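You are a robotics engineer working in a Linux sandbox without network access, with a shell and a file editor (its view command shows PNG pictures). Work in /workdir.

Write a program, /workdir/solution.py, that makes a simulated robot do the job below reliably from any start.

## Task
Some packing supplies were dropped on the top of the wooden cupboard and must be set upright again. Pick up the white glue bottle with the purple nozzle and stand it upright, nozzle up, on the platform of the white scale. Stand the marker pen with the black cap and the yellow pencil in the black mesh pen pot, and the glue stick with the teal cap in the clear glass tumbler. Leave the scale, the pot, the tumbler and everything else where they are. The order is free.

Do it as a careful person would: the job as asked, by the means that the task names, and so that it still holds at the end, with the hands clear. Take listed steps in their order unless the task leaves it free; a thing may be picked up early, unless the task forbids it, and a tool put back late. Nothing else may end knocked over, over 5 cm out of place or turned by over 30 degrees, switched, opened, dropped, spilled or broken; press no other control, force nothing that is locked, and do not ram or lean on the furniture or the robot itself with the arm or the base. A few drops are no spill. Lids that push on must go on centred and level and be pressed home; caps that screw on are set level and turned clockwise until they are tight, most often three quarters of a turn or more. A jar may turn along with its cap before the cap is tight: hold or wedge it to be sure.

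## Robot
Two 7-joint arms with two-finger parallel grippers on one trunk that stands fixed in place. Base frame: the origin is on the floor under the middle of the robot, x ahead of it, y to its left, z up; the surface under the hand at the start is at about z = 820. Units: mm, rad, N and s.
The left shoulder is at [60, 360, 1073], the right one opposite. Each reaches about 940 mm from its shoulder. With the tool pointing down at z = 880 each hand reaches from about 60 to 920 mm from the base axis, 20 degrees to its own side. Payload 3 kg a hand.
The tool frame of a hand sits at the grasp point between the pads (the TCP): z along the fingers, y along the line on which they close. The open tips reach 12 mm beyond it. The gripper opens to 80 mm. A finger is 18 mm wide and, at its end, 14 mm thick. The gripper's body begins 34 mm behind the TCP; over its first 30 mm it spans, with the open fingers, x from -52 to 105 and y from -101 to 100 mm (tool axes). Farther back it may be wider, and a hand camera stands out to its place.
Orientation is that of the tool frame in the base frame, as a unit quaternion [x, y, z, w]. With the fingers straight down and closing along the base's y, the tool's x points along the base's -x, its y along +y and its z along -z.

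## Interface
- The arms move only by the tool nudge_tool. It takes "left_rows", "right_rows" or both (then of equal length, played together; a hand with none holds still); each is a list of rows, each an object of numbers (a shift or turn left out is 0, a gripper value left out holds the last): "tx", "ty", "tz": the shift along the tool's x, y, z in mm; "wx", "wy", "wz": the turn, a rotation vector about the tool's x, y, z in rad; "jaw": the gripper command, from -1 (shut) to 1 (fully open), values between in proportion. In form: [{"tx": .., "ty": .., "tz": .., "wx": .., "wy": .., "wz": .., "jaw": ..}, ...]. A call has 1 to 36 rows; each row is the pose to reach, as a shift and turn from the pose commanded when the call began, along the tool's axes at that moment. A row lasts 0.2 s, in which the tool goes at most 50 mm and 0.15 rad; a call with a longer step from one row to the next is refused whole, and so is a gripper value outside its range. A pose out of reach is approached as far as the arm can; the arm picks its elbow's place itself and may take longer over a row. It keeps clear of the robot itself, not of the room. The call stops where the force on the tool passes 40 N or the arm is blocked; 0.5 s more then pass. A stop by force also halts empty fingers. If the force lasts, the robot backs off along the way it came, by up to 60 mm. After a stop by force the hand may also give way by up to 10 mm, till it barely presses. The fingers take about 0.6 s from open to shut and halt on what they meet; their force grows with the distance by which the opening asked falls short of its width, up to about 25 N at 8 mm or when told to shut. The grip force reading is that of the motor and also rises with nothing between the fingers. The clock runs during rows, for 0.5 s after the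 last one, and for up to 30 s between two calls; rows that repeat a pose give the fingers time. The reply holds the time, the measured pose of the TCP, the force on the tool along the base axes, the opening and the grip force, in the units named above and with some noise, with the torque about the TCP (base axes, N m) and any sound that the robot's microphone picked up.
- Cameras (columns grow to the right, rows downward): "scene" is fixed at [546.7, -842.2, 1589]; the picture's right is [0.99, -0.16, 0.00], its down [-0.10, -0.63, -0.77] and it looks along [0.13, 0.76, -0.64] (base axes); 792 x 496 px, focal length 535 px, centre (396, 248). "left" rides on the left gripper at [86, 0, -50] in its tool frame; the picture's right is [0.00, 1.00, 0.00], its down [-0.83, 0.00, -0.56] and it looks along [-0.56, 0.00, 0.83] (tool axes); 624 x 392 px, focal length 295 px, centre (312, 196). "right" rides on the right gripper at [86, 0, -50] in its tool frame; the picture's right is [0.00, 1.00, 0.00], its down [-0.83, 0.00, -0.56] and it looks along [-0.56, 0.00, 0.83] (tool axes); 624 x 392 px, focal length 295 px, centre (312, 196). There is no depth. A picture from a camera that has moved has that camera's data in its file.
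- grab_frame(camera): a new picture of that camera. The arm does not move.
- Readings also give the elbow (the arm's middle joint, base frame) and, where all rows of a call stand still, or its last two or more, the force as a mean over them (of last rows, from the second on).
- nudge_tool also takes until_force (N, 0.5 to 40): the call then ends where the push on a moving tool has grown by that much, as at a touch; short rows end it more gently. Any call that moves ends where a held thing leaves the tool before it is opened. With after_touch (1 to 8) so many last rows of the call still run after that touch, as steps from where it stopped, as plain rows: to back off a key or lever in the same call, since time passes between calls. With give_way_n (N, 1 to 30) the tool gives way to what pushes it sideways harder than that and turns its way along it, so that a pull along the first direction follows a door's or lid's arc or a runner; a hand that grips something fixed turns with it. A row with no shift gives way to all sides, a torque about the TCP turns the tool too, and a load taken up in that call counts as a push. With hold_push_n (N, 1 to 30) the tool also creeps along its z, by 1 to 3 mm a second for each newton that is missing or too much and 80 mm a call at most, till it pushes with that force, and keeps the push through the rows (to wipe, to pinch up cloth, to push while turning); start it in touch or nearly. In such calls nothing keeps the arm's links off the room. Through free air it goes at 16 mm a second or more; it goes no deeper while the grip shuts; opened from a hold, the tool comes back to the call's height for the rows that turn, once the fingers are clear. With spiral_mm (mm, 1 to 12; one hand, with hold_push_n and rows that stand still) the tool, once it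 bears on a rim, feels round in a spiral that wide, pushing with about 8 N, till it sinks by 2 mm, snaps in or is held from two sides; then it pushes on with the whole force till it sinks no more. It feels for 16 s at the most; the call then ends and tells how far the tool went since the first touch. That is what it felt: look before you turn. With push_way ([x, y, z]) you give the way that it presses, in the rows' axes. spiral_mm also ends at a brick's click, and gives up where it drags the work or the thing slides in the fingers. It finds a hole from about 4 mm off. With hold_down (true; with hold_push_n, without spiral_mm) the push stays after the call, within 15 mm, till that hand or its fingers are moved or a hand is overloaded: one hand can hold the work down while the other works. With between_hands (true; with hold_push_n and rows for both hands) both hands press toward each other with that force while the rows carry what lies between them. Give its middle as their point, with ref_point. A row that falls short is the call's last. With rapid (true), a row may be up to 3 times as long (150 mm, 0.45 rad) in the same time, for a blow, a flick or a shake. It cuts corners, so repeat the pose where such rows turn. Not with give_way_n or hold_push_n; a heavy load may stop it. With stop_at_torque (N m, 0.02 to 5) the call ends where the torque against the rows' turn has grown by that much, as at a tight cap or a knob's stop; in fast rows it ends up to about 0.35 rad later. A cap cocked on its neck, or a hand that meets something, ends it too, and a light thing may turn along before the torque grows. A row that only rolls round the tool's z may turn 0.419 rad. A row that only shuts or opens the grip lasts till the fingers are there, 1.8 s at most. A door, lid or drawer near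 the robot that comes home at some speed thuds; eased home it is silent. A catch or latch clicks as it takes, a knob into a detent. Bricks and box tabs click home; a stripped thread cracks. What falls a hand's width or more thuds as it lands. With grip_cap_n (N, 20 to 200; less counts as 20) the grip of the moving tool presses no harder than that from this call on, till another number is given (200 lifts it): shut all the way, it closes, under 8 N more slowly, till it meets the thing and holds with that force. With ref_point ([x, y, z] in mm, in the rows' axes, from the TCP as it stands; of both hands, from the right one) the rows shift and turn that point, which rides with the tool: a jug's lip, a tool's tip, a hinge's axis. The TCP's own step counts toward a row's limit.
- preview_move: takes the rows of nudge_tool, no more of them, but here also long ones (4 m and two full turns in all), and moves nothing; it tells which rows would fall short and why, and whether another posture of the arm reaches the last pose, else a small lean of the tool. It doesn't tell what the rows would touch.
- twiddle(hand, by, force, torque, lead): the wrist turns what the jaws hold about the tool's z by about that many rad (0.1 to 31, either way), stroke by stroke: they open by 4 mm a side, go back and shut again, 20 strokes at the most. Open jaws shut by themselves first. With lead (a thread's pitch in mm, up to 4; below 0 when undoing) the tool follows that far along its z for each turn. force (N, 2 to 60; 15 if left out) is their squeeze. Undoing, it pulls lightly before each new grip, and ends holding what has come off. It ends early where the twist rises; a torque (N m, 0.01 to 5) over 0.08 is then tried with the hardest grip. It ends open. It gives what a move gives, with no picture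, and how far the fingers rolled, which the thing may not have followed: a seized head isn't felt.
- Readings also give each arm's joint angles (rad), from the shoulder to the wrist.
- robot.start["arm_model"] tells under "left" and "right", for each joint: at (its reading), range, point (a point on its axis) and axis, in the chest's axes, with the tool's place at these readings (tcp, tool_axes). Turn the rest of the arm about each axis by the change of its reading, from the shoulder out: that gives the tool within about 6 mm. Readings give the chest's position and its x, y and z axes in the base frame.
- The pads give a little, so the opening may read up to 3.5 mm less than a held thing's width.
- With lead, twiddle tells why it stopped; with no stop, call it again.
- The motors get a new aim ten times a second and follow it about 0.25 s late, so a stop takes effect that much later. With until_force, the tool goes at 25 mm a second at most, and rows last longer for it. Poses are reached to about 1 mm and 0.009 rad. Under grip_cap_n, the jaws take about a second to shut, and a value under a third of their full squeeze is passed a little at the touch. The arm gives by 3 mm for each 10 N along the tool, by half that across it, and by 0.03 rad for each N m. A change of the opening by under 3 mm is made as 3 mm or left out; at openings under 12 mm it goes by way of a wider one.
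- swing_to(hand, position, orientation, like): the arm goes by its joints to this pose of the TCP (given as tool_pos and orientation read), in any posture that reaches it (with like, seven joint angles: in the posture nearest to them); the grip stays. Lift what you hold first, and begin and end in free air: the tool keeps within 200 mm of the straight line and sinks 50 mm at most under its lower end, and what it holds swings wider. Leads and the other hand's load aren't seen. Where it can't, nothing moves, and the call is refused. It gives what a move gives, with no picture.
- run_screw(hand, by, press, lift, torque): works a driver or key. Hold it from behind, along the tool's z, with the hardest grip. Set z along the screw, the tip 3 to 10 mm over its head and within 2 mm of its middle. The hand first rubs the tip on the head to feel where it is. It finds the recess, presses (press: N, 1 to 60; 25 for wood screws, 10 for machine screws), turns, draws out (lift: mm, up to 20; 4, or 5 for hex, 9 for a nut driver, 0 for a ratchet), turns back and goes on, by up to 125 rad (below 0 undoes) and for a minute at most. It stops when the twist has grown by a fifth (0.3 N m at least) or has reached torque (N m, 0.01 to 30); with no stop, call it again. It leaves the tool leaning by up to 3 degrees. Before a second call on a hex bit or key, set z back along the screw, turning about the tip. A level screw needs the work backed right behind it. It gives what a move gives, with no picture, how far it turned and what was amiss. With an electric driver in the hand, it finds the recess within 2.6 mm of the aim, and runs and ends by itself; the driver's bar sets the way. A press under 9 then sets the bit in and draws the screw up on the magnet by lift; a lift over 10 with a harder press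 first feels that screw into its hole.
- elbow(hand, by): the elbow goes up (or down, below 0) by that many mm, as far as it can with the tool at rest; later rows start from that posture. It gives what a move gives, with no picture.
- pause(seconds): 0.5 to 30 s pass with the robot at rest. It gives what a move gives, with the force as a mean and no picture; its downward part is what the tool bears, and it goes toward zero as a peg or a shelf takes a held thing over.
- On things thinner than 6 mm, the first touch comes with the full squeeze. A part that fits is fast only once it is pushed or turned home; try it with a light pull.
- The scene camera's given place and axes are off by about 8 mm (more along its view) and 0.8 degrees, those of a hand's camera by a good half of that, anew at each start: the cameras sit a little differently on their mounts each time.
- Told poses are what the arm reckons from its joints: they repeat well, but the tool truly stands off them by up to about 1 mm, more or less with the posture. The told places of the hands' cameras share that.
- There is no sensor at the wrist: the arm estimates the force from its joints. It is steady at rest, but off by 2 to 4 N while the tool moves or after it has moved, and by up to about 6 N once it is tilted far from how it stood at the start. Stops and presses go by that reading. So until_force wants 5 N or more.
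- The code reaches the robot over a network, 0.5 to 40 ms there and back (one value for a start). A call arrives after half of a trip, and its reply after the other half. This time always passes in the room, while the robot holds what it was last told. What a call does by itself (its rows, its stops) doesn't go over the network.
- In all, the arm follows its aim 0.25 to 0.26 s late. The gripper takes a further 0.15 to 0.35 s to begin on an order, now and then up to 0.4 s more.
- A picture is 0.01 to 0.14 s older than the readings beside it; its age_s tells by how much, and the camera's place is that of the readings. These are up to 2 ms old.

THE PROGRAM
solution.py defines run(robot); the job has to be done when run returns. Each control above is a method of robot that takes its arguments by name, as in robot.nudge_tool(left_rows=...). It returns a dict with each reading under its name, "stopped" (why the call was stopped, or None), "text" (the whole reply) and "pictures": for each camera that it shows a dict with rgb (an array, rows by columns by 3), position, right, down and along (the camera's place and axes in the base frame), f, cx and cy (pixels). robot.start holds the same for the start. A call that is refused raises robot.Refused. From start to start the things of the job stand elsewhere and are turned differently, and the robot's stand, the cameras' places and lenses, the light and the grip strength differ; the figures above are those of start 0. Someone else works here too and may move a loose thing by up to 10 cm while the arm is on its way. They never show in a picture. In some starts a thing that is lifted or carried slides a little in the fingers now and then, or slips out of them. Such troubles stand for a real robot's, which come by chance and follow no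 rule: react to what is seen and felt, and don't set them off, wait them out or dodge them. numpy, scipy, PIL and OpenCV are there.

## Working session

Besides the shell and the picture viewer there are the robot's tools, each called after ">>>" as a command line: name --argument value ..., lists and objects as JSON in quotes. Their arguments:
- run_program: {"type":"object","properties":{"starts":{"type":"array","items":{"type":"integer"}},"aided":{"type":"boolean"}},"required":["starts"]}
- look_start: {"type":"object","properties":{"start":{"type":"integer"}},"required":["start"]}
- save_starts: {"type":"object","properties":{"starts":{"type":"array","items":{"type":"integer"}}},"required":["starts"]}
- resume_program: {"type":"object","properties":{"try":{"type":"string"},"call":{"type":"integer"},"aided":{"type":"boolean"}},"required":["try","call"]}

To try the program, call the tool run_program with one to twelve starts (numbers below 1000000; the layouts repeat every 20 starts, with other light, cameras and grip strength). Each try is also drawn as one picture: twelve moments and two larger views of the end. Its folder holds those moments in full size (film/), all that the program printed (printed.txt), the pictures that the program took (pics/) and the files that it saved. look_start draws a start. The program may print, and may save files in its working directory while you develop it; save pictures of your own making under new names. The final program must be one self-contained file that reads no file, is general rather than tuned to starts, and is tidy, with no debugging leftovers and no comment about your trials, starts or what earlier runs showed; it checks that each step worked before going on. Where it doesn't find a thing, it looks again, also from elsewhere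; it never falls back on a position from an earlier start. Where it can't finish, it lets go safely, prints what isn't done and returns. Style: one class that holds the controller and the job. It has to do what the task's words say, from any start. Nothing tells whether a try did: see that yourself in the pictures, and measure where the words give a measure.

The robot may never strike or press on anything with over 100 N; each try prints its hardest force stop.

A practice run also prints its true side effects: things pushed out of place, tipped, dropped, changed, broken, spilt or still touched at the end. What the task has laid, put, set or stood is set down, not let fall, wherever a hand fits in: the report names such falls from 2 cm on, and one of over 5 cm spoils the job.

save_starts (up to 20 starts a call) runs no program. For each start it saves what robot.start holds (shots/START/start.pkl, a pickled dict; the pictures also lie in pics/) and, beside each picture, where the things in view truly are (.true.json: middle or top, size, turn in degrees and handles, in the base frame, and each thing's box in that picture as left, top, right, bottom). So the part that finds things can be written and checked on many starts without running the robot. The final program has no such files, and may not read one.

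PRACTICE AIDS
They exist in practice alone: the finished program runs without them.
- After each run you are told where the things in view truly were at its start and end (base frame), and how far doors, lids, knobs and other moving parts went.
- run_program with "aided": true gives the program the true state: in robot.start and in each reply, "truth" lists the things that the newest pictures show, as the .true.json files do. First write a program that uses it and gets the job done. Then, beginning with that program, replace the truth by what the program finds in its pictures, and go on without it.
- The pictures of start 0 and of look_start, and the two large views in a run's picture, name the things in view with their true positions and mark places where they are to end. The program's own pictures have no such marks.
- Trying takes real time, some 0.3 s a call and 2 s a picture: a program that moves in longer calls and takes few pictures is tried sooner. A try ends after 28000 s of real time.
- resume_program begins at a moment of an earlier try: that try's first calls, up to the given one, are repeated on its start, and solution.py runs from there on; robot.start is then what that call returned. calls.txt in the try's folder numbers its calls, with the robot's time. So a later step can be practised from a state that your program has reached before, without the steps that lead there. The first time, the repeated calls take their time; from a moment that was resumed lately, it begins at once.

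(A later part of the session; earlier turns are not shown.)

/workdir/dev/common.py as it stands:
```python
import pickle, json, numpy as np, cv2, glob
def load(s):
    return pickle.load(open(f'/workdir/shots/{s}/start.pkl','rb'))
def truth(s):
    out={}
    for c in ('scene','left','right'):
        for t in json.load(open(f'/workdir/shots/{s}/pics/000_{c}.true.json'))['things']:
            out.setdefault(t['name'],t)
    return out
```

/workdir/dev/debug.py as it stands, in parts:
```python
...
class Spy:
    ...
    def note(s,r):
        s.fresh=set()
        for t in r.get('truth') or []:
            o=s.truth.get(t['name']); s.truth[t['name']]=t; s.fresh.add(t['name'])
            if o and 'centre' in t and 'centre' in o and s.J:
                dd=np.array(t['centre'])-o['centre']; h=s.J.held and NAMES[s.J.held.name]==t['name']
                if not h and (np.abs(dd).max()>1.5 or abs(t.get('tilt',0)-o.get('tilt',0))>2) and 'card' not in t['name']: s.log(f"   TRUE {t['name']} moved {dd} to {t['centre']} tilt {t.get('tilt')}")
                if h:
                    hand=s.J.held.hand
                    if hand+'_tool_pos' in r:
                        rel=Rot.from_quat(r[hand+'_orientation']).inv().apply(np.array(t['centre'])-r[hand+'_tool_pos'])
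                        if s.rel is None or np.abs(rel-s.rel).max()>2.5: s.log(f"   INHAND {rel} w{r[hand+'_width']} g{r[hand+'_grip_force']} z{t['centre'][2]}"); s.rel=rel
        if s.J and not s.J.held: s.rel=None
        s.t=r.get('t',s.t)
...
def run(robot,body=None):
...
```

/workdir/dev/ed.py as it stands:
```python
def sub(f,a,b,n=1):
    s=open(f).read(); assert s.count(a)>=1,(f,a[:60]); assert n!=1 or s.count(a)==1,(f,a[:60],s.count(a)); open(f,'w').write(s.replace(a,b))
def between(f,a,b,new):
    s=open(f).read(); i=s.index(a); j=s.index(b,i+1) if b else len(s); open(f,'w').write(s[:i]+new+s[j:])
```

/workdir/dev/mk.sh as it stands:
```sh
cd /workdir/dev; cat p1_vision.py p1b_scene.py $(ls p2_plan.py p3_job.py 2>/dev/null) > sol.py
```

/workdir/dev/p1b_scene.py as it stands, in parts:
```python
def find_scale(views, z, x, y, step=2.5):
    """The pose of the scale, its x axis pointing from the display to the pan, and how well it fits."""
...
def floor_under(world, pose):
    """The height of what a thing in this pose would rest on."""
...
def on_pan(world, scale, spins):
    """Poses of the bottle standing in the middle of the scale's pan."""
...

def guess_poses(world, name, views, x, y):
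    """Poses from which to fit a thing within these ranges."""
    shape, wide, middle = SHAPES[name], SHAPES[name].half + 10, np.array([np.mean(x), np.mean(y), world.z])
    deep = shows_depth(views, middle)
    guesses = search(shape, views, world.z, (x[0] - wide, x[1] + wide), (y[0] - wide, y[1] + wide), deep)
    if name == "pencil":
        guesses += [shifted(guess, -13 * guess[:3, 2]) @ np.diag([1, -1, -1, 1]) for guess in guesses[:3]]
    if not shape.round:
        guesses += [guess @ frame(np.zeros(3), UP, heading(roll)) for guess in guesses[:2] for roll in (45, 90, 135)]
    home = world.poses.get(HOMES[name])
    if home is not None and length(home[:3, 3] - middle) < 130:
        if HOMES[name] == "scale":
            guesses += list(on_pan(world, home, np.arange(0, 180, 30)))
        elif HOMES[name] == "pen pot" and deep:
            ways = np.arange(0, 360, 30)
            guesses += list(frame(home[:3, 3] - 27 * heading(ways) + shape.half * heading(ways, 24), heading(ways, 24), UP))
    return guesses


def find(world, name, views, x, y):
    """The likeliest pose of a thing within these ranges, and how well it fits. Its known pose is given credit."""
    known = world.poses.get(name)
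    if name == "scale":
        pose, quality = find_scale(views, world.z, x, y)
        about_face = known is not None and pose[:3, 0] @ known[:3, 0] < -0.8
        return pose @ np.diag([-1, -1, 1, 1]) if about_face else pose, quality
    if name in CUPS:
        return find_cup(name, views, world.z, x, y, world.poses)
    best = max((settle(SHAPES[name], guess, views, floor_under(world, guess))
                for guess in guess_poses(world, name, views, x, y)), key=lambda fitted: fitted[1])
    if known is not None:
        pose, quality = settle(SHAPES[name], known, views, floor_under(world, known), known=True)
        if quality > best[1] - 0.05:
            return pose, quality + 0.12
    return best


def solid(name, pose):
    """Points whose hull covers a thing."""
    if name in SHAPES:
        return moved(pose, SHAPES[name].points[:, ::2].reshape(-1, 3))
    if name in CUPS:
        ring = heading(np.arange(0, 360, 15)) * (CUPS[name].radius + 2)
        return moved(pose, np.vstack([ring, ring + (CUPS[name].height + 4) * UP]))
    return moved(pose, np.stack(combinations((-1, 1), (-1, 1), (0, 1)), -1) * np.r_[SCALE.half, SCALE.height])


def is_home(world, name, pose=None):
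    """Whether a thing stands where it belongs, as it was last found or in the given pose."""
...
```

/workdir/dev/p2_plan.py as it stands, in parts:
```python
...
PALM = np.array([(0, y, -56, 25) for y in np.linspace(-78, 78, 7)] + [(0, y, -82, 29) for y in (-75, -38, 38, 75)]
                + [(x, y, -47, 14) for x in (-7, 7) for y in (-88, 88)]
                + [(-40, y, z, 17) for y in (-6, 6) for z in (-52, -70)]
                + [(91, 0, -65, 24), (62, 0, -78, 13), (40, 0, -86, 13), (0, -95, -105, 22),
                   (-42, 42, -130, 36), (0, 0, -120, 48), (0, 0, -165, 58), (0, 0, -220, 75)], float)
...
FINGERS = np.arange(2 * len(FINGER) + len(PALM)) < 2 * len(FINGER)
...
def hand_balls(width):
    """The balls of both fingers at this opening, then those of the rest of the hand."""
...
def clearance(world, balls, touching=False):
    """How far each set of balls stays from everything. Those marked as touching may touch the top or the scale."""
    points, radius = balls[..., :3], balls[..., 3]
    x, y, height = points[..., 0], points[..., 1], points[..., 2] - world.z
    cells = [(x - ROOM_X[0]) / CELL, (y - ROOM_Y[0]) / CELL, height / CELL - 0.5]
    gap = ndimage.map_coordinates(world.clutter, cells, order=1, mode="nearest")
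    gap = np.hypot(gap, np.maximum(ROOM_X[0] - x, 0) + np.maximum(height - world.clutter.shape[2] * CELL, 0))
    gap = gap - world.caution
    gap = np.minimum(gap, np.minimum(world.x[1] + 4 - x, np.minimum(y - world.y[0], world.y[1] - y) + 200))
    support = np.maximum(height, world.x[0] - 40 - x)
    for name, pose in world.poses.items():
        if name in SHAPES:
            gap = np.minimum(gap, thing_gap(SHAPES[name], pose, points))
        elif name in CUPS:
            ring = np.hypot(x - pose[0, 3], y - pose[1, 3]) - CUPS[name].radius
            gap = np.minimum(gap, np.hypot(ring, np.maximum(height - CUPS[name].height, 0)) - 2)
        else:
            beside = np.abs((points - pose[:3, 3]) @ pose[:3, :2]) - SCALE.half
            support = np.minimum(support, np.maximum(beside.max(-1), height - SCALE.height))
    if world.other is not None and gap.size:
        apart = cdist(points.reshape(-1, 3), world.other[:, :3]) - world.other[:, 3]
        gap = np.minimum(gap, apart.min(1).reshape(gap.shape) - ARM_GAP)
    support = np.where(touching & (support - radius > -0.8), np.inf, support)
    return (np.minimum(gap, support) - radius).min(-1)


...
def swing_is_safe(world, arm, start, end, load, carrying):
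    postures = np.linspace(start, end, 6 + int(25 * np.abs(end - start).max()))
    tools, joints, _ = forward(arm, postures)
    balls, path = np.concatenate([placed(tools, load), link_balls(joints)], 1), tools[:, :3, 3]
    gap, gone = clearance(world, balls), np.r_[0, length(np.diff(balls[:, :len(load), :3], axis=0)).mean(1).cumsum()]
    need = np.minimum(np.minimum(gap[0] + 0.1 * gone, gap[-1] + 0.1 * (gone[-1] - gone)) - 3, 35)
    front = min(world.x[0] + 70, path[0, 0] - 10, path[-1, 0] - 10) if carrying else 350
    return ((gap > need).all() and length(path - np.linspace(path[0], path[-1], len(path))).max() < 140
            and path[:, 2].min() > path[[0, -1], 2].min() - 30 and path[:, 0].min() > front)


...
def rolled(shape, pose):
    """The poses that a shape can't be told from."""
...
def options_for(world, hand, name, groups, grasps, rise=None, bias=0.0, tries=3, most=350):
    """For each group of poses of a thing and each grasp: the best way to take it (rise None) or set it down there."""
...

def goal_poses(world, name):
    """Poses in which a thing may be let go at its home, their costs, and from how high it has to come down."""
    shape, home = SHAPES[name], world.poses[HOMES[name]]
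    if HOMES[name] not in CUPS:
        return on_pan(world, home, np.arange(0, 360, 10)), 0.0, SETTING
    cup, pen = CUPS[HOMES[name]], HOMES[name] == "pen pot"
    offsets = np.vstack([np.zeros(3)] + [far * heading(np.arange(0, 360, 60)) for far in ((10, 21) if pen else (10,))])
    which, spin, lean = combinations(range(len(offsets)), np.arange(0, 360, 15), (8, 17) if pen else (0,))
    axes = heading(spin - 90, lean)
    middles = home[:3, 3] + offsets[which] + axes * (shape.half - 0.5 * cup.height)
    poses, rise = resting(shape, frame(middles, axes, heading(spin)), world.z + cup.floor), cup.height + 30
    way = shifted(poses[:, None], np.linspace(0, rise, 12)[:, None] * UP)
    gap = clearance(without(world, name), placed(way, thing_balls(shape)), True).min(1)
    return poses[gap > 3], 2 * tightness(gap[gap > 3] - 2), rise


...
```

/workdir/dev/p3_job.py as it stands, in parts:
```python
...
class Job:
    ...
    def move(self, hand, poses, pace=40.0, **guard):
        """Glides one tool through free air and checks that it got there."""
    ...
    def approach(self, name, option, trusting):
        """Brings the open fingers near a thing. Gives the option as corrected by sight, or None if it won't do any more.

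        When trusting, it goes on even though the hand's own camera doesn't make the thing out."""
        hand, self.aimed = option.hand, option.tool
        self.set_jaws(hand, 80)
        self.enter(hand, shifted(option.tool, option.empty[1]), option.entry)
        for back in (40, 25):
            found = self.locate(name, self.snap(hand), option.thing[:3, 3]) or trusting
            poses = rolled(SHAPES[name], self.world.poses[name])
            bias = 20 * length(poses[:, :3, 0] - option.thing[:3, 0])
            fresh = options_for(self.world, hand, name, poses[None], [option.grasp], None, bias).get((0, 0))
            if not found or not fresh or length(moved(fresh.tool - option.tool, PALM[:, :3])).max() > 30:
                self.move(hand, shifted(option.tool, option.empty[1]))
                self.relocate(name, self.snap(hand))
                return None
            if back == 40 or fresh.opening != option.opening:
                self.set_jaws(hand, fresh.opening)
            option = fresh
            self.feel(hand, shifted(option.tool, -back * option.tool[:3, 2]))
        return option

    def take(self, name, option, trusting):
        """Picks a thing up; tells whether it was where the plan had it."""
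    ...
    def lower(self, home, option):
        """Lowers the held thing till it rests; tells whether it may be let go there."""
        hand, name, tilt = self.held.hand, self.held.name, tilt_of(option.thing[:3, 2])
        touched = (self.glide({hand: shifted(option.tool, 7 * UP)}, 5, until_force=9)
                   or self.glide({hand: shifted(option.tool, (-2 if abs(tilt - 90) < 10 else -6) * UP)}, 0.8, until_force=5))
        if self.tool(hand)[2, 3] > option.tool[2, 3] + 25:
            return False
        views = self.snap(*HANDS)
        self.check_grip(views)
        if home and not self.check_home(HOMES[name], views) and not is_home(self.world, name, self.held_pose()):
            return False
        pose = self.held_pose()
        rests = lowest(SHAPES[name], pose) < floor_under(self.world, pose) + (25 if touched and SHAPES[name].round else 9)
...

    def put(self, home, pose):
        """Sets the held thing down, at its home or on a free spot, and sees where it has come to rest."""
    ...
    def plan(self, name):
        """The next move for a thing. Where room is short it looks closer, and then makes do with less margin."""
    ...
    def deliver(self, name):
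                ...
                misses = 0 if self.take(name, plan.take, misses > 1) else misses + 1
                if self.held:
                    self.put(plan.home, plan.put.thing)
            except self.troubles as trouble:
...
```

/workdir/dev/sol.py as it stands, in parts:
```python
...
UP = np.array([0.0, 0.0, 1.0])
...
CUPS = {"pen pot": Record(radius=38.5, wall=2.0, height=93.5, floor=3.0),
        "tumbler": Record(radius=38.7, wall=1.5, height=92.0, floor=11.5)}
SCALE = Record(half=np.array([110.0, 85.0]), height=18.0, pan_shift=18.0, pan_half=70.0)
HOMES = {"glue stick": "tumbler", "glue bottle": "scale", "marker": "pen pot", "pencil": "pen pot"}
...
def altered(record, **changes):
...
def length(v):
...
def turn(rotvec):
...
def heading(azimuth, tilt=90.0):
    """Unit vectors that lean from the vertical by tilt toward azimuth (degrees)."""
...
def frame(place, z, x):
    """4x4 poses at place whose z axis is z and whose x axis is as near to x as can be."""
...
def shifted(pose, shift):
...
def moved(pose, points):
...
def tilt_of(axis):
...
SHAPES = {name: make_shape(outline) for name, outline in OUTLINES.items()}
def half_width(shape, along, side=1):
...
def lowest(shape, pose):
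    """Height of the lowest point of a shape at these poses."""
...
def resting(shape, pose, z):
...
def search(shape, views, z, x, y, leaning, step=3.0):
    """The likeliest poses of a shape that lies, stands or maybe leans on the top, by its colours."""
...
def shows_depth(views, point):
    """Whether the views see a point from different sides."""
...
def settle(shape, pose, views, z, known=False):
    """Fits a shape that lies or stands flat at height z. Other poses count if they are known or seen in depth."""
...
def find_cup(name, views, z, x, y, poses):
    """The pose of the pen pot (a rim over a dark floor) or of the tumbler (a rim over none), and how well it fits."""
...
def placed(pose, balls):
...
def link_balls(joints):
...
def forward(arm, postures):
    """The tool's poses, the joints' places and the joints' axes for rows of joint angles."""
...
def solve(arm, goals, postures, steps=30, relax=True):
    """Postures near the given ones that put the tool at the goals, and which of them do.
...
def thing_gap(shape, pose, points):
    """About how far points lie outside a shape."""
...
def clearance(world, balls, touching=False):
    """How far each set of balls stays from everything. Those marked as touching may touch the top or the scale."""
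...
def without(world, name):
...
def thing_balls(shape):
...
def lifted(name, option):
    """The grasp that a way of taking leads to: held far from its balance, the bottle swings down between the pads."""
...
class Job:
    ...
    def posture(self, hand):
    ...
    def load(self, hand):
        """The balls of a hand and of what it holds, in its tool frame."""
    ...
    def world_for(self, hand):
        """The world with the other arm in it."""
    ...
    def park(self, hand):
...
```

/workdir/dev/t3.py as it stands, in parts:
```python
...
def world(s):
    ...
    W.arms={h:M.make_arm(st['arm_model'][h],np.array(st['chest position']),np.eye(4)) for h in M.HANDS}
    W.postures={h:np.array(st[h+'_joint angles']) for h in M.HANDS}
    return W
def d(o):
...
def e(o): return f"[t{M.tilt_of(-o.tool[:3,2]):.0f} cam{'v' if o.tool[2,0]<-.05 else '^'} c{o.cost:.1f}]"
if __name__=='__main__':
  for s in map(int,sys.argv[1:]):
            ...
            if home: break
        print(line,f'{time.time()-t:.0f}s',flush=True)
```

```bash
cd /workdir/dev; python - <<'E'
from ed import *
f='p2_plan.py'
sub(f,'''            beside = np.abs((points - pose[:3, 3]) @ pose[:3, :2]) - SCALE.half
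            support = np.minimum(support, np.maximum(beside.max(-1), height - SCALE.height))
''','''            beside = np.abs((points - pose[:3, 3]) @ pose[:3, :2]) - SCALE.half
            over, rise = beside.max(-1) < 0, height - SCALE.height
            support = np.where(over, rise, support)
            gap = np.minimum(gap, np.where(over, np.inf, np.hypot(length(np.maximum(beside, 0)), np.maximum(rise, 0))))
''')
f='p1b_scene.py'
sub(f,'''    deep = shows_depth(views, middle)
    guesses = search(shape, views, world.z, (x[0] - wide, x[1] + wide), (y[0] - wide, y[1] + wide), deep)
''','''    guesses = search(shape, views, world.z, (x[0] - wide, x[1] + wide), (y[0] - wide, y[1] + wide), shows_depth(views, middle))
''')
between(f,'''    home = world.poses.get(HOMES[name])
    if home is not None''','def solid(','''    home = world.poses.get(HOMES[name])
    return guesses + (home_poses(world, name) if home is not None and length(home[:3, 3] - middle) < 130 else [])


def in_a_wall(world, shape, pose):
    """Whether a shape in this pose would pass through the wall of a cup."""
    spine = moved(pose, np.outer(np.linspace(-0.9, 0.9, 40), shape.half * UP))
    return any(((np.abs(length((spine - world.poses[cup][:3, 3])[:, :2]) - CUPS[cup].radius) < 2)
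                & (spine[:, 2] < world.z + 50)).any() for cup in CUPS.keys() & world.poses.keys()) and tilt_of(pose[:3, 2]) > 60


def find(world, name, views, x, y):
    """The likeliest pose of a thing within these ranges, and how well it fits. What is known of it is given credit."""
    known = world.poses.get(name)
    if name == "scale":
        pose, quality = find_scale(views, world.z, x, y)
        about_face = known is not None and pose[:3, 0] @ known[:3, 0] < -0.8
        return pose @ np.diag([-1, -1, 1, 1]) if about_face else pose, quality
    if name in CUPS:
        return find_cup(name, views, world.z, x, y, world.poses)

    def best(guesses, expected):
        fits = [settle(SHAPES[name], guess, views, floor_under(world, guess), expected) for guess in guesses]
        return max(((pose, quality - 0.3 * in_a_wall(world, SHAPES[name], pose)) for pose, quality in fits), key=lambda fitted: fitted[1])

    found = best(guess_poses(world, name, views, x, y), False)
    if known is not None:
        pose, quality = best([known] + (home_poses(world, name) if is_home(world, name) else []), True)
        if quality > found[1] - 0.05:
            return pose, quality + 0.12
    return found


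''')
sub(f,'''def guess_poses(''','''def home_poses(world, name):
    """Poses in which a thing may have come to rest at its home."""
    shape, home, ways = SHAPES[name], world.poses[HOMES[name]], np.arange(0, 360, 30)
    if HOMES[name] == "scale":
        return list(on_pan(world, home, ways[:6]))
    if HOMES[name] == "tumbler":
        return [resting(shape, home, world.z + CUPS["tumbler"].floor)]
    foot, axes = home[:3, 3] - (35 - half_width(shape, -shape.half)) * heading(ways), heading(ways, 30)
    return list(resting(shape, frame(foot + shape.half * axes, axes, UP), world.z + CUPS["pen pot"].floor))


def guess_poses(''')
f='p3_job.py'
between(f,'''            poses = rolled(SHAPES[name], self.world.poses[name])
            bias''','''                self.move(hand, shifted(option.tool, option.empty[1]))''','''            fresh = corrected(self.world, name, option)
            if not found or not fresh:
''')
sub(f,'(-2 if abs(tilt - 90) < 10 else -6)','(-2 if abs(tilt - 90) < 10 else -14)')
sub(f,'''                if self.held:
                    self.put(plan''','''                if misses > 1:
                    self.world.failed.append(plan.take.tool)
                if self.held:
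                    self.put(plan''')
f='p2_plan.py'
sub(f,'''def goal_poses(''','''def corrected(world, name, option):
    """A way of taking a thing, made to suit where the thing has now been found; None if little of it would be left."""
    poses = rolled(SHAPES[name], world.poses[name])
    bias = 20 * length(poses[:, :3, 0] - option.thing[:3, 0])
    fresh = altered(option, thing=poses[bias.argmin()], tool=poses[bias.argmin()] @ option.grasp.pose)
    if length(moved(fresh.tool - option.tool, hand_balls(option.opening)[FINGERS, :3])).max() > 3:
        fresh = options_for(world, option.hand, name, poses[None], [option.grasp], None, bias).get((0, 0))
    return fresh if fresh and length(moved(fresh.tool - option.tool, PALM[:, :3])).max() < 30 else None


def goal_poses(''')
E
sh mk.sh
grep -h "TRUE marker\|TRUE pencil\|find pencil\|find marker" ../runs/011_start{0,8}/log.txt | tail -12 | cut -c1-140; for r in 011_start5 011_start8 011_start11; do python t10.py $r | grep -E "marker|pencil" | awk '$1>195'; done | grep -v "t90 e[0-3] .*t90 e[0-3] "
```

```text
177  331s  find marker v[52, 53] q0.94 [ 691.2 -132.2  828.5] t90 err[ 1.2 -1.2 -0.5] tt55 (1.1s)
183  346s  find marker v[54] q1.08 [ 692.3 -131.8  828.5] t90 err[ 2.3 -0.8 -0.5] tt55 (0.6s)
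187  352s  find marker v[55] q0.98 [ 691.9 -131.9  828.5] t90 err[ 1.9 -0.9 -0.5] tt55 (0.5s)
208  392s  find marker v[58, 59] q0.67 [ 849.  -213.5  888.3] t20 err[ 1.  -1.5 -0.7] tt77 (1.3s)
212  402s  find pencil v[60] q1.07 [719.2  40.2 823.7] t90 err[ 2.2  0.2 -0.3] tt1 (0.6s)
216  409s  find pencil v[61] q1.10 [718.7  39.9 823.7] t90 err[ 1.7 -0.1 -0.3] tt1 (0.9s)
235  443s    TRUE pencil moved [ 18.  15. -13.] to [840.0, -209.0, 896.0] tilt 64
235  443s    TRUE marker pen moved [ -3. -12.  -4.] to [845.0, -224.0, 885.0] tilt 68
239  448s  find pencil v[66, 67] q0.58 [ 989.1 -280.2  823.7] t90 err[149.1 -71.2 -72.3] tt64 (0.7s)
243  456s  find pencil v[66, 67, 68] q0.78 [ 841.3 -208.1  896.4] t33 err[1.3 0.9 0.4] tt64 (1.5s)
263  484s  find marker v[73, 74] q0.91 [ 846.8 -223.9  884.7] t31 err[ 1.8  0.1 -0.3] tt68 (1.3s)
263  484s  find pencil v[73, 74] q0.99 [ 841.6 -208.   897.4] t33 err[1.6 1.  1.4] tt64 (1.3s)
204 marker [60, 61] known was q0.73 t90 e84 | now q0.97 t31 e3 true t59 deep1
253 pencil [73, 74, 75] known was q0.65 t24 e11 | now q0.80 t34 e2 true t55 deep1
276 marker [81, 82] known was q0.72 t31 e3 | now q0.72 t31 e3 true t62 deep1
276 pencil [81, 82] known was q0.76 t25 e14 | now q0.76 t25 e14 true t55 deep1
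208 marker [58, 59]  was q0.67 t20 e2 | now q0.67 t20 e2 true t77 deep1
239 pencil [66, 67] known was q0.58 t90 e180 | now q1.03 t33 e2 true t64 deep1
243 pencil [66, 67, 68] known was q0.78 t33 e2 | now q0.99 t33 e2 true t64 deep1
263 marker [73, 74] known was q0.91 t31 e2 | now q0.91 t31 e2 true t68 deep1
263 pencil [73, 74] known was q0.99 t33 e2 | now q0.99 t33 e2 true t64 deep1
327 pencil [93, 94] known was q0.61 t32 e17 | now q1.03 t35 e2 true t63 deep1
357 pencil [100, 101] known was q1.02 t35 e3 | now q1.02 t35 e3 true t63 deep1
417 marker [118, 119] known was q0.47 t90 e108 | now q0.80 t33 e1 true t64 deep1
421 marker [118, 119, 120] known was q0.64 t32 e1 | now q0.86 t32 e1 true t64 deep1
440 marker [125, 126] known was q0.97 t30 e2 | now q0.98 t30 e2 true t64 deep1
440 pencil [125, 126] known was q0.97 t34 e3 | now q0.99 t34 e3 true t56 deep1
```

```bash
cd /workdir/dev; cat > t6.py <<'E'
from t3 import *
for s in range(20):
    W=world(s); o=W.poses['scale'][:3,3]-[696,250,0]; o[2]=0; l=f'{s:2d} off{np.round(o[:2]/50)*50}'
    for n in('glue stick','marker','glue bottle','tumbler','pen pot'):
        P=W.poses[n]; p=P[:3,3]-o; l+=f' | {n[-6:]} {p[0]:.0f},{p[1]:.0f}'+(f' a{np.degrees(np.arctan2(P[1,2],P[0,2])):.0f} t{M.tilt_of(P[:3,2]):.0f}' if n in('marker','glue bottle') else '')
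    print(l)
E
python t6.py
```

```text
 0 off[-0. -0.] |  stick 796,546 | marker 780,466 a178 t90 | bottle 706,-342 a101 t90 | umbler 780,-358 | en pot 852,-244
 1 off[ 0. -0.] |  stick 668,480 | marker 571,416 a51 t90 | bottle 742,-362 a71 t90 | umbler 853,-294 | en pot 691,-264
 2 off[-0. -0.] |  stick 732,510 | marker 644,479 a49 t90 | bottle 646,-386 a96 t90 | umbler 760,-383 | en pot 784,-210
 3 off[100. 100.] |  stick 802,408 | marker 600,412 a27 t90 | bottle 718,-358 a92 t90 | umbler 860,-364 | en pot 762,-252
 4 off[-0. 50.] |  stick 604,434 | marker 594,554 a96 t90 | bottle 710,-352 a97 t90 | umbler 784,-330 | en pot 934,-300
 5 off[ 50. -50.] |  stick 876,306 | marker 592,602 a-145 t90 | bottle 720,-350 a86 t90 | umbler 900,-342 | en pot 786,-298
 6 off[-0.  0.] |  stick 620,592 | marker 764,424 a109 t90 | bottle 708,-350 a98 t90 | umbler 930,-394 | en pot 800,-384
 7 off[ 50. 100.] |  stick 850,450 | marker 622,474 a144 t90 | bottle 742,-358 a73 t90 | umbler 888,-316 | en pot 692,-280
 8 off[ 0. 50.] |  stick 773,414 | marker 624,408 a7 t90 | bottle 746,-360 a65 t90 | umbler 678,-328 | en pot 840,-280
 9 off[50. 50.] |  stick 848,544 | marker 756,420 a-176 t90 | bottle 718,-356 a93 t90 | umbler 912,-320 | en pot 716,-214
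10 off[-0. 50.] |  stick 630,640 | marker 632,502 a22 t90 | bottle 722,-431 a92 t29 | umbler 718,-367 | en pot 752,-225
11 off[  0. 100.] |  stick 793,394 | marker 549,342 a-90 t90 | bottle 720,-392 a95 t44 | umbler 714,-318 | en pot 838,-326
12 off[ 0. -0.] |  stick 664,460 | marker 560,472 a-105 t90 | bottle 732,-424 a81 t28 | umbler 726,-360 | en pot 864,-186
13 off[  -0. -100.] |  stick 584,544 | marker 614,486 a-164 t90 | bottle 718,-358 a100 t90 | umbler 770,-304 | en pot 942,-234
14 off[-0.  0.] |  stick 966,372 | marker 620,506 a142 t90 | bottle 718,-360 a92 t90 | umbler 790,-322 | en pot 820,-194
15 off[  -0. -100.] |  stick 846,324 | marker 610,664 a-158 t90 | bottle 720,-360 a92 t90 | umbler 780,-318 | en pot 942,-298
16 off[   0. -200.] |  stick 963,487 | marker 640,547 a65 t90 | bottle 716,-360 a92 t90 | umbler 625,-343 | en pot 778,-276
17 off[-0.  0.] |  stick 898,282 | marker 658,488 a129 t90 | bottle 718,-360 a92 t90 | umbler 954,-342 | en pot 634,-258
18 off[-0. -0.] |  stick 638,546 | marker 658,420 a-150 t90 | bottle 720,-358 a92 t90 | umbler 924,-387 | en pot 886,-212
19 off[100.   0.] |  stick 564,451 | marker 670,452 a77 t90 | bottle 742,-358 a73 t90 | umbler 676,-309 | en pot 822,-255
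```

```bash
cd /workdir/dev; cat > fake.py <<'E'
"""kinematic stand-in for the robot; truth-based perception. fake.py L3 R17 ... (layout or random)"""
import sys,time,traceback,numpy as np,sol as M,common
from t3 import world
from debug import d
from scipy.spatial.transform import Rotation as Rot
np.set_printoptions(precision=0,suppress=True,linewidth=200)
M.shows_depth=lambda *a: True
def gap(W,n):
    if n in M.CUPS:
        b=np.array([np.r_[W.poses[n][:2,3],W.z+h,41] for h in(42,55)]); return M.clearance(M.altered(M.without(W,n),caution=-4),b,True)
    return M.clearance(M.altered(M.without(W,n),caution=-4),M.placed(W.poses[n],M.thing_balls(M.SHAPES[n])),True)
def layout(a):
    k=int(a[1:]); W=world(k%20)
    if a[0]=='L': return W
    r=np.random.default_rng(k); o=W.poses['scale'][:3,3]-[696,250,0]; o[2]=W.z
    for n in('glue stick','marker','glue bottle','tumbler','pen pot'): del W.poses[n]
    def put(n,x,y,ax,need=0):
        for _ in range(500):
            p=o+[r.uniform(*x),r.uniform(*y),0]; A=ax(); P=M.frame(p,A,np.cross([0,1e-3,1],A))
            W.poses[n]=M.resting(M.SHAPES[n],P,W.z) if n in M.SHAPES else P
            S=W.poses['scale']; off=np.abs((M.solid(n,W.poses[n])-S[:3,3])@S[:3,:2])-M.SCALE.half
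            if gap(W,n)>need and off.max(1).min()>0 and M.solid(n,W.poses[n])[:,0].min()>W.x[0]-15: return
        raise ValueError(n)
    put('tumbler',(620,955),(-400,-300),lambda:M.UP); put('pen pot',(630,945),(-390,-180),lambda:M.UP)
    put('glue stick',(560,970),(280,665),lambda:M.UP); put('marker',(549,790),(340,670),lambda:M.heading(r.uniform(0,360)))
    for sp in (2,10,25,50,80,120):
        try: put('glue bottle',(718-sp,718+sp),(-358-sp/2,-358+sp/2),lambda:M.heading(92+r.uniform(-1,1)*min(sp,30)),-1); break
        except ValueError: pass
    return W
class Fake:
    class Refused(Exception): pass
    def __init__(s,W,st,seed):
        s.W=W; s.q=dict(W.postures); s.w={h:80. for h in M.HANDS}; s.held=None; s.start=st; s.r=np.random.default_rng(seed); s.notes=[]; s.n=0; s.low=99
    def tool(s,h): return M.forward(s.W.arms[h],s.q[h][None])[0][0]
    def reply(s,stop=None):
        s.n+=1; r=dict(stopped=stop)
        for h in M.HANDS:
            T=s.tool(h); r.update({h+'_tool_pos':T[:3,3],h+'_orientation':Rot.from_matrix(T[:3,:3]).as_quat(),h+'_joint angles':s.q[h],h+'_width':s.w[h]})
        return r
    def check(s,h,what):
        T,J,_=M.forward(s.W.arms[h],s.q[h][None]); o=M.OTHER[h]; To,Jo,_=M.forward(s.W.arms[o],s.q[o][None])
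        W=M.altered(s.W,caution=-10,other=np.vstack([M.placed(To[0],M.hand_balls(s.w[o])),M.link_balls(Jo[0])])-[0,0,0,15])
        B=np.vstack([M.placed(T[0],M.hand_balls(s.w[h])),M.link_balls(J[0])])
        if s.held and s.held[0]==h:
            n=s.held[1]; s.W.poses[n]=T[0]@s.held[2]; W=M.without(W,n)
            if what=='swing': B=np.vstack([B,M.placed(s.W.poses[n],M.thing_balls(M.SHAPES[n]))])
        g=M.clearance(W,B[:,None]+[0,0,0,0],True); 
        if g.min()<(-3.5 if what=='nudge' else 8): s.hit=min(s.hit,(g.min(),what,h,int(g.argmin()),tuple(B[g.argmin(),:3].round())))
    def done(s,stop=None):
        if s.hit[0]<99: s.notes.append(f'HIT@{s.n} {s.hit[0]:.0f} {s.hit[1:4]} {np.array(s.hit[4])}')
        return s.reply(stop)
    def pause(s,seconds): return s.reply()
    def swing_to(s,hand,position,orientation,like):
        s.hit=(99,)
        for q in np.linspace(s.q[hand],like,25): s.q[hand]=q; s.check(hand,'swing')
        return s.done()
    def nudge_tool(s,until_force=None,**k):
        s.hit=(99,)
        for key,rows in k.items():
            h=key[:-5]; T0=s.tool(h); arm=s.W.arms[h]
            if len(rows)>36: raise s.Refused('too many rows')
            if 'jaw' in rows[0]: s.jaw(h,40*(rows[0]['jaw']+1)); continue
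            for r in rows:
                D=np.eye(4); D[:3,3]=[r['tx'],r['ty'],r['tz']]; D[:3,:3]=M.turn([r['wx'],r['wy'],r['wz']]); z0=s.tool(h)[2,3]
                s.q[h]=M.solve(arm,(T0@D)[None],s.q[h][None],5,False)[0][0]; s.check(h,'nudge')
                if until_force and s.held and s.held[0]==h and s.tool(h)[2,3]<z0-.2:
                    n=s.held[1]; P=s.W.poses[n]
                    if M.lowest(M.SHAPES[n],P)<M.floor_under(s.W,P): return s.done('touch')
        return s.done()
    def jaw(s,h,w):
        if w<1:
            T=s.tool(h); n=min(M.SHAPES,key=lambda n:M.thing_gap(M.SHAPES[n],s.W.poses[n],T[:3,3])); P=s.W.poses[n]; y=P[:3,:3].T@T[:3,1]; a=(T[:3,3]-P[:3,3])@P[:3,2]
            w=2*M.length(y[:2]*[M.half_width(M.SHAPES[n],a),M.half_width(M.SHAPES[n],a,2)])
            g=M.lifted(n,M.Record(thing=P,tool=T,grasp=M.Record(pose=np.linalg.inv(P)@T))); s.held=(h,n,np.linalg.inv(g.pose))
        elif s.held and s.held[0]==h:
            n=s.held[1]; s.held=None; P=s.W.poses[n]; s.W.poses[n]=M.resting(M.SHAPES[n],P,M.floor_under(s.W,P))
            if M.HOMES[n]=='pen pot' and M.is_home(s.W,n): s.rest=n
        s.w[h]=w
class Job(M.Job):
    def __init__(s,W,seed,trouble):
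        st=common.load(seed%20); s.F=Fake(W,st,seed); M.Job.__init__(s,s.F); s.trouble=trouble; s.verbose=False
        for h in M.HANDS: W.arms[h].camera=s.world.arms[h].camera
    def note(s,x): s.F.notes.append(x)
    def survey(s):
        W=s.F.W; vars(s.world).update(x=W.x,y=W.y,z=W.z,clutter=W.clutter)
        for n in M.SURE: s.locate(n,[1])
    def snap(s,*h):
        n=getattr(s.F,'rest',None)
        if n:
            c=M.home_poses(s.F.W,n); P=s.F.W.poses[n]; s.F.W.poses[n]=max(c,key=lambda Q:Q[:2,2]@P[:2,2]+.05*s.F.r.normal()); s.F.rest=None
        return [1]*len(h)
    def learn_clutter(s,v): pass
    def locate(s,n,views,near=None):
        if not views: return False
        s.world.poses[n]=M.shifted(s.F.W.poses[n],np.r_[s.F.r.normal(size=2)*.7,0]); s.last_seen[n]=s.world.poses[n][:3,3]; return True
    def check_grip(s,v):
        h,n,G=s.F.held; 
        if s.F.r.random()<s.trouble:
            T=s.F.tool(h); P=T@G; dz=s.F.r.uniform(3,12); ax=P[:3,2]; mv=-dz*(ax*ax[2]+.3*(M.UP-ax*ax[2])); G=np.linalg.inv(T)@M.shifted(P,mv); s.F.held=(h,n,G)
        s.held.grasp=M.Record(pose=np.linalg.inv(G),width=s.held.grasp.width,cost=0.)
    def check_home(s,n,v): return True
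    def aim(s,w,h,p,c,t):
        r=M.Job.aim(s,w,h,p,c,t)
        if not r: s.note(f'aim{"W" if len(p)>100 else ""} {h[0]} {t}')
        return r
    def plan(s,n):
        p=M.Job.plan(s,n)
        if p is None: s.note(f'NONE {n} {s.world.poses[n][:3,3]}')
        else: s.note(f"{n[-6:]}:{p.take.hand[0]}{p.take.cost:.0f}{'H' if p.home else 's'}"+(f'c{s.world.caution:.0f}' if s.world.caution<4 else ''))
        if s.verbose and p: print(s.F.n,n,d(p.take),'->',d(p.put))
        return p
    def take(s,*a):
        r=M.Job.take(s,*a)
        if not r: s.note('miss')
        return r
    def back_off(s): s.note('BACKOFF '+traceback.format_exc().strip().split('\n')[-1][14:90]); M.Job.back_off(s)
    def let_go(s): s.note('LETGO'); M.Job.let_go(s)
if __name__=='__main__':
    import io,contextlib
    for a in sys.argv[1:]:
        if a=='-v': continue
        t=time.time(); J=Job(layout(a),int(a[1:]),.3); J.verbose='-v' in sys.argv
        with contextlib.redirect_stdout(sys.stdout if J.verbose else io.StringIO()): J.run()
        ok=all(M.is_home(J.F.W,n) for n in M.HOMES)
        print(a,'ok' if ok else 'FAIL',f'{time.time()-t:.0f}s',' | '.join(J.F.notes)[:700],flush=True)
E
(python fake.py L0 L1 L2 L3 L4 L5 L6 L7 L8 L9 > /tmp/a.txt 2>&1 & python fake.py L10 L11 L12 L13 L14 L15 L16 L17 L18 L19 > /tmp/b.txt 2>&1; wait); cat /tmp/a.txt /tmp/b.txt
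```

```text
Still running in the background as job /tmp/bash_jobs.1000/551db4d632e5 (pid 4509).
```

```bash
cat /tmp/a.txt /tmp/b.txt; top -bn1 | head -12
```

```text
L0 ok 35s  stick:l6s |  stick:r2H | bottle:r32H | HIT@47 8 ('swing', 'right', 69) [ 711. -346.  881.] | marker:l4s | marker:r4H | pencil:r3H
L1 ok 32s  stick:l2s |  stick:r3H | bottle:r7H | marker:l3H | pencil:r3H
L2 ok 45s  stick:l3s |  stick:r2H | bottle:r14s | bottle:l3H | marker:l3s | marker:r3H | pencil:r3H
L3 ok 31s  stick:l2s |  stick:r4H | bottle:r7s | bottle:l4H | marker:l3s | marker:r3H | pencil:r3H
L4 ok 49s  stick:l1s |  stick:r2H | bottle:r7s | bottle:l2H | marker:l3s | marker:r3H | pencil:r3H
L5 ok 49s  stick:l4s |  stick:r4H | bottle:r8H | marker:l2s | marker:r3H | pencil:r3H
L6 ok 39s  stick:l2s |  stick:r4H | bottle:r10H | marker:l5s | marker:r3H | pencil:r3H
L7 ok 39s  stick:l9s |  stick:r4H | bottle:r7s | bottle:l3H | marker:l3H | pencil:l3H
L8 ok 47s  stick:l3H | bottle:r19s | bottle:l2H | marker:l3s | marker:r3H | pencil:r3H
L9 ok 38s  stick:l8s |  stick:r4H | bottle:r3s | bottle:l2H | marker:l4H | pencil:r3H
L10 ok 45s bottle:r6H |  stick:l2s |  stick:r2H | marker:l2s | marker:l3H | pencil:l3H
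L11 ok 32s bottle:r3s | bottle:l3H |  stick:l4H | marker:l2s | marker:r4H | pencil:r3H
L12 ok 33s bottle:r5H |  stick:l2s |  stick:r2H | marker:l2s | marker:r3H | pencil:r3H
L13 ok 35s  stick:l2s |  stick:r2H | bottle:r5s | bottle:l3H | marker:r11H | pencil:r3H
L14 ok 51s  stick:l8s |  stick:r2H | bottle:r6s | bottle:l3H | marker:l2s | marker:r2H | pencil:r3H
L15 ok 49s  stick:l2s |  stick:r2H | bottle:r6s | bottle:l3H | marker:l2s | marker:r4H | pencil:r4H
top - 06:50:22 up  4:37,  0 users,  load average: 1.09, 1.16, 1.05
Tasks: 84 total, 2 running, 82 sleep, 0 d-sleep, 0 stopped, 0 zombie
%Cpu(s): 47.7 us,  2.3 sy,  0.0 ni, 45.5 id,  0.0 wa,  0.0 hi,  0.0 si,  4.5 st 
MiB Mem :   3984.7 total,   3491.8 free,    455.8 used,    261.9 buff/cache     
MiB Swap:      0.0 total,      0.0 free,      0.0 used.   3528.9 avail Mem 

  PID USER      PR  NI    VIRT    RES    SHR S  %CPU  %MEM     TIME+ COMMAND
 4514 agent     20   0  583596 191716  51532 R  98.4   4.7  19:39.80 python3.13
 4428 root      20   0       0      0      0 I   4.9   0.0   0:05.93 kdamond.0
    1 root      10 -10   66464  14000  10036 S   0.0   0.3   1:12.49 process_a+
    2 root      20   0       0      0      0 S   0.0   0.0   0:00.00 kthreadd
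    3 root      20   0       0      0      0 S   0.0   0.0   0:00.00 pool_work+
```

```bash
kill -INT 4514; sleep 2; kill 4514 2>/dev/null; tail -22 /tmp/b.txt | cut -c1-160; cd /workdir/dev; timeout -s INT 150 python fake.py L16 -v 2>&1 | tail -40 | cut -c1-200
```

```text
    with contextlib.redirect_stdout(sys.stdout if J.verbose else io.StringIO()): J.run()
                                                                                 ~~~~~^^
  File "/workdir/dev/sol.py", line 1673, in run
    self.deliver(name)
    ~~~~~~~~~~~~^^^^^^
  File "/workdir/dev/sol.py", line 1643, in deliver
    plan = self.plan(name)
  File "/workdir/dev/fake.py", line 107, in plan
    p=M.Job.plan(s,n)
  File "/workdir/dev/sol.py", line 1626, in plan
    plan = plan_move(self.world, name)
  File "/workdir/dev/sol.py", line 1204, in plan_move
    puts = options_for(world, hand, name, spare, grasps, SETTING, costs + waiting + onward[:, None, None], 2)
  File "/workdir/dev/sol.py", line 1104, in options_for
    plain = bias + 0.5 * np.array([grasp.cost for grasp in grasps])[:, None] + handicap(world, name, groups[:, None], tools, rise is None)
                                                                               ~~~~~~~~^^^^^^^^^^^^^^^^^^^^^^^^^^^^^^^^^^^^^^^^^^^^^^^^^^^
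  File "/workdir/dev/sol.py", line 1089, in handicap
    cost += 4 * (length(moved(tools - failed, 100 * np.eye(3))).max(-1) < 35)
                 ~~~~~~~~~~~~~~~~~~~~~~~~~~~~~~~~~~~~~~~~~~~~~~~~~~^^^^
    return umr_maximum(a, axis, None, out, keepdims, initial, where)
KeyboardInterrupt
Trouble with the glue stick: the left arm found no way there.
4 glue stick l s40 phi45 w24/50 g3.0 [t45 camv c18.2] @[965. 288. 870.] -> l s40 phi45 w24/50 g3.0 [t45 camv c36.2] @[ 668. -120.  870.]
Trouble with the glue stick: the left arm found no way there.
5 glue stick l s33 phi57 w24/50 g1.0 [t57 cam^ c20.0] @[965. 288. 870.] -> l s33 phi57 w24/50 g1.0 [t57 cam^ c36.9] @[ 668. -120.  870.]
Trouble with the glue stick: the left arm found no way there.
6 glue stick l s40 phi45 w24/50 g3.0 [t45 camv c22.2] @[965. 288. 870.] -> l s40 phi45 w24/50 g3.0 [t45 camv c40.2] @[ 668. -120.  870.]
Trouble with the glue stick: the left arm found no way there.
7 glue stick l s33 phi57 w24/50 g1.0 [t57 cam^ c24.0] @[965. 288. 870.] -> l s33 phi57 w24/50 g1.0 [t57 cam^ c40.9] @[ 668. -120.  870.]
Trouble with the glue stick: the left arm found no way there.
8 glue stick l s40 phi45 w24/50 g3.0 [t45 camv c26.2] @[965. 288. 870.] -> l s40 phi45 w24/50 g3.0 [t45 camv c44.2] @[ 668. -120.  870.]
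Trouble with the glue stick: the left arm found no way there.
Traceback (most recent call last):
  File "/workdir/dev/fake.py", line 123, in <module>
    with contextlib.redirect_stdout(sys.stdout if J.verbose else io.StringIO()): J.run()
                                                                                 ~~~~~^^
  File "/workdir/dev/sol.py", line 1673, in run
    self.deliver(name)
    ~~~~~~~~~~~~^^^^^^
  File "/workdir/dev/sol.py", line 1643, in deliver
    plan = self.plan(name)
  File "/workdir/dev/fake.py", line 107, in plan
    p=M.Job.plan(s,n)
  File "/workdir/dev/sol.py", line 1626, in plan
    plan = plan_move(self.world, name)
  File "/workdir/dev/sol.py", line 1200, in plan_move
    for (s, _), take in options_for(world, hand, name, spare, grasps, None, costs, 2).items():
                        ~~~~~~~~~~~^^^^^^^^^^^^^^^^^^^^^^^^^^^^^^^^^^^^^^^^^^^^^^^^^^
  File "/workdir/dev/sol.py", line 1121, in options_for
    rate_strokes(world, hand, name, options, rise)
    ~~~~~~~~~~~~^^^^^^^^^^^^^^^^^^^^^^^^^^^^^^^^^^
  File "/workdir/dev/sol.py", line 1060, in rate_strokes
    entry, fits = solve(arm, poses, entry, 3, relax=False)
                  ~~~~~^^^^^^^^^^^^^^^^^^^^^^^^^^^^^^^^^^^
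  File "/workdir/dev/sol.py", line 834, in solve
    slope, drift = jacobian(tools, points, axes), np.zeros_like(postures)
                   ~~~~~~~~^^^^^^^^^^^^^^^^^^^^^
  File "/workdir/dev/sol.py", line 821, in jacobian
    return np.swapaxes(np.concatenate([np.cross(axes, tools[:, None, :3, 3] - points) / 300, axes], -1), 1, 2)
                       ~~~~~~~~~~~~~~^^^^^^^^^^^^^^^^^^^^^^^^^^^^^^^^^^^^^^^^^^^^^^^^^^^^^^^^^^^^^^^^^^
KeyboardInterrupt
```

```bash
cd /workdir/dev; cat > t6.py <<'E'
from fake import *
J=Job(layout('L16'),16,0); J.survey(); p=J.plan('glue stick'); o=p.take; print(d(o),J.world.caution); J.park('right')
W=J.world_for('left'); arm=W.arms['left']; load=J.load('left')
def g(q):
    T,j,_=M.forward(arm,q); B=np.concatenate([M.placed(T,load),M.link_balls(j)],1); c=M.clearance(W,B[:,:,None]); return c.min(1),c.argmin(1),T[:,:3,3]
np.set_printoptions(precision=2)
print(o.entry,J.posture('left')); 
for r in zip(*g(np.linspace(J.posture('left'),o.entry,12))): print(r)
T=M.forward(arm,o.entry[None])[0][0]; print(T)
for sh in (-T[:3,2],M.UP,[-1,0,0],[0,-1,0]):
    q,f=M.solve(arm,M.shifted(T,np.outer([50,100,200],sh)),np.tile(o.entry,(3,1)),10,False); print(sh,f,g(q)[0],q[-1])
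E
python t6.py
```

```text
l s33 phi57 w24/50 g1.0 [t57 cam^ c12.0] @[965. 288. 870.] -10.0
[ 0.6   0.88 -0.72  1.52 -0.92 -0.03 -1.6 ] [ 0.74 -0.41  0.12  2.27  0.05  1.29  0.83]
(np.float64(256.07991292152843), np.int64(44), array([ 334.3 ,   29.84, 1159.71]))
(np.float64(269.8095344121429), np.int64(44), array([ 408.5 ,   30.84, 1152.44]))
(np.float64(284.8291994236292), np.int64(44), array([ 481.92,   40.51, 1141.09]))
(np.float64(274.7182962555282), np.int64(14), array([ 552.37,   58.11, 1126.71]))
(np.float64(243.38650804709283), np.int64(14), array([ 617.93,   82.2 , 1110.37]))
(np.float64(219.0409811217919), np.int64(14), array([ 677.17,  110.82, 1092.99]))
(np.float64(196.0614511434494), np.int64(14), array([ 729.11,  141.63, 1075.12]))
(np.float64(154.90342712402344), np.int64(41), array([ 773.27,  172.32, 1056.78]))
(np.float64(114.25202941894531), np.int64(41), array([ 809.53,  200.84, 1037.44]))
(np.float64(96.30987548828125), np.int64(41), array([ 837.93,  225.71, 1016.13]))
(np.float64(78.74418640136719), np.int64(35), array([858.57, 246.24, 991.6 ]))
(np.float64(51.18666076660156), np.int64(54), array([871.4 , 262.56, 962.68]))
[[  0.53   0.26   0.81 871.4 ]
 [  0.14  -0.97   0.22 262.56]
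 [  0.84  -0.    -0.54 962.68]
 [  0.     0.     0.     1.  ]]
[-0.81 -0.22  0.54] [ True  True  True] [ 64.63  95.65 153.91] [ 1.38  0.44 -1.32  2.1  -1.21  0.04 -1.39]
[0. 0. 1.] [ True  True  True] [46.65 46.91 57.6 ] [ 0.34  0.5  -0.29  1.49 -0.75  0.31 -2.1 ]
[-1, 0, 0] [ True  True False] [ 61.94  97.57 106.6 ] [ 1.42  1.12 -1.49  2.31 -0.84 -0.53 -1.28]
[0, -1, 0] [ True  True  True] [52.28 55.53 87.19] [ 0.71  0.98 -0.53  1.22 -0.77  0.36 -1.66]
```

```bash
cd /workdir/dev; python - <<'E'
import common,numpy as np
for s in range(20):
    st=common.load(s); print(s,np.round(st['left_tool_pos']),np.round(st['right_tool_pos']),st['left_orientation']==st['right_orientation']==[0,1,0,0],end=' ;' if s%2==0 else '\n')
from ed import *
f='p2_plan.py'
sub(f,'''    front = min(world.x[0] + 70, path[0, 0] - 10, path[-1, 0] - 10) if carrying else 350
''','''    front = min(world.x[0] + 70 if carrying else 350, path[0, 0] - 10, path[-1, 0] - 10)
''')
E
sh mk.sh; (timeout 550 python fake.py L16 L17 R1 R2 R3 R4 R5 R6 R7 R8 > /tmp/a.txt 2>&1 & timeout 550 python fake.py L18 L19 R9 R10 R11 R12 R13 R14 R15 R16 > /tmp/b.txt 2>&1; wait); cat /tmp/a.txt /tmp/b.txt
```

```text
0 [ 618.  298. 1156.] [ 557. -186. 1159.] True ;1 [ 527.  244. 1224.] [ 537. -190. 1202.] False
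2 [ 550.  298. 1184.] [ 563. -204. 1155.] False ;3 [ 578.  389. 1155.] [ 610. -126. 1238.] False
4 [ 506.  266. 1213.] [ 605. -167. 1150.] False ;5 [ 586.  153. 1239.] [ 510. -222. 1152.] False
6 [ 643.  252. 1182.] [ 564. -249. 1159.] False ;7 [ 566.  323. 1208.] [ 587. -140. 1187.] False
8 [ 638.  284. 1134.] [ 516. -196. 1221.] False ;9 [ 519.  226. 1178.] [ 518. -220. 1222.] False
10 [ 590.  325. 1171.] [ 558. -168. 1150.] False ;11 [ 499.  282. 1147.] [ 612. -159. 1150.] False
12 [ 576.  331. 1165.] [ 546. -184. 1159.] False ;13 [ 603.  204. 1130.] [ 463. -282. 1136.] True
14 [ 482.  194. 1232.] [ 646. -224. 1216.] True ;15 [ 522.  102. 1158.] [ 469. -265. 1138.] False
16 [ 335.   30. 1160.] [ 548. -404. 1160.] False ;17 [ 561.  220. 1176.] [ 601. -261. 1199.] False
18 [ 613.  309. 1217.] [ 618. -194. 1151.] False ;19 [ 500.  212. 1189.] [ 591. -266. 1130.] True
L16 ok 67s aim l [965. 288. 870.] |  stick:l11sc-10 |  stick:r2H | bottle:r11s | bottle:r2H | marker:l2s | marker:r4H | pencil:r3H
L17 ok 43s  stick:l5s |  stick:r4H | bottle:r4H | marker:l4H | pencil:l3H
R1 ok 63s  stick:l1s |  stick:r2H | bottle:r5s | bottle:l3H | marker:l5H | BACKOFF the left arm found no way there | marker:l4H | pencil:r4H
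R2 ok 67s  stick:l9s |  stick:r2H | bottle:r16s | bottle:l3H | marker:l3s | marker:r3H | pencil:r4H
R3 ok 109s  stick:l1s |  stick:r3H | bottle:r39s | bottle:l3H | marker:l2s | marker:l2s | marker:l2s | marker:l2s | marker:l2s | marker:l2s | marker:l2s | marker:l2s | marker:l2s | marker:l2s | marker:l2s | marker:l2s | pencil:l3s | pencil:r3H | marker:r4H | marker:r2H
R4 ok 47s  stick:l5s |  stick:r4H | bottle:r3s | bottle:l2H | marker:l7s | marker:r3H | pencil:r3H
R5 ok 57s  stick:l1s |  stick:r3H | bottle:r8s | bottle:l2H | marker:l13sc-10 | marker:r3H | pencil:r3H
R6 ok 51s  stick:l4s |  stick:r2H | bottle:r29s | bottle:r2H | marker:l4s | marker:r4H | pencil:r3H
R7 ok 43s  stick:l1s |  stick:r3H | bottle:r4s | bottle:l3H | marker:l4s | marker:r3H | pencil:r3H
L18 ok 35s  stick:l2s |  stick:r3H | bottle:r3H | marker:l2s | marker:r3H | pencil:r3H
L19 ok 43s  stick:l1s |  stick:r3H | bottle:r6s | bottle:l4H | marker:l2s | marker:r4H | pencil:r3H
R9 FAIL 78s aim l [963. 683. 869.] | aim l [963. 683. 869.] | NONE glue stick [963. 683. 869.] | bottle:r3s | bottle:l2H | NONE marker [834. 649. 829.] | pencil:r3H | NONE glue stick [963. 682. 869.] | NONE marker [836. 648. 829.]
R10 ok 238s  stick:l17sc-3 |  stick:r4H | bottle:r30s | bottle:l3H | marker:l4s | BACKOFF the left arm found no way there | marker:l8s | BACKOFF the left arm found no way there | LETGO | marker:l4s | BACKOFF the left arm found no way there | LETGO | marker:l4s | BACKOFF the left arm found no way there | LETGO | marker:l4s | BACKOFF the left arm found no way there | LETGO | marker:l5s | BACKOFF the left arm found no way there | LETGO | marker:l5s | BACKOFF the left arm found no way there | LETGO | marker:l4s | BACKOFF the left arm found no way there | LETGO | marker:l4s | BACKOFF the left arm found no way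 there | LETGO | marker:l3s | BACKOFF the left arm found no way there | LETGO | HIT@212 -100 ('nudge'
R11 ok 50s  stick:l3H | bottle:r34s | HIT@37 4 ('swing', 'right', 59) [ 728. -257.  914.] | bottle:l3H | marker:l3s | marker:r3H | pencil:r3H
R12 FAIL 93s aim l [929. 609. 870.] | NONE glue stick [929. 609. 870.] | bottle:r11s | bottle:l3H | marker:l2s | marker:r3H | pencil:r3H | NONE glue stick [929. 610. 870.]
```

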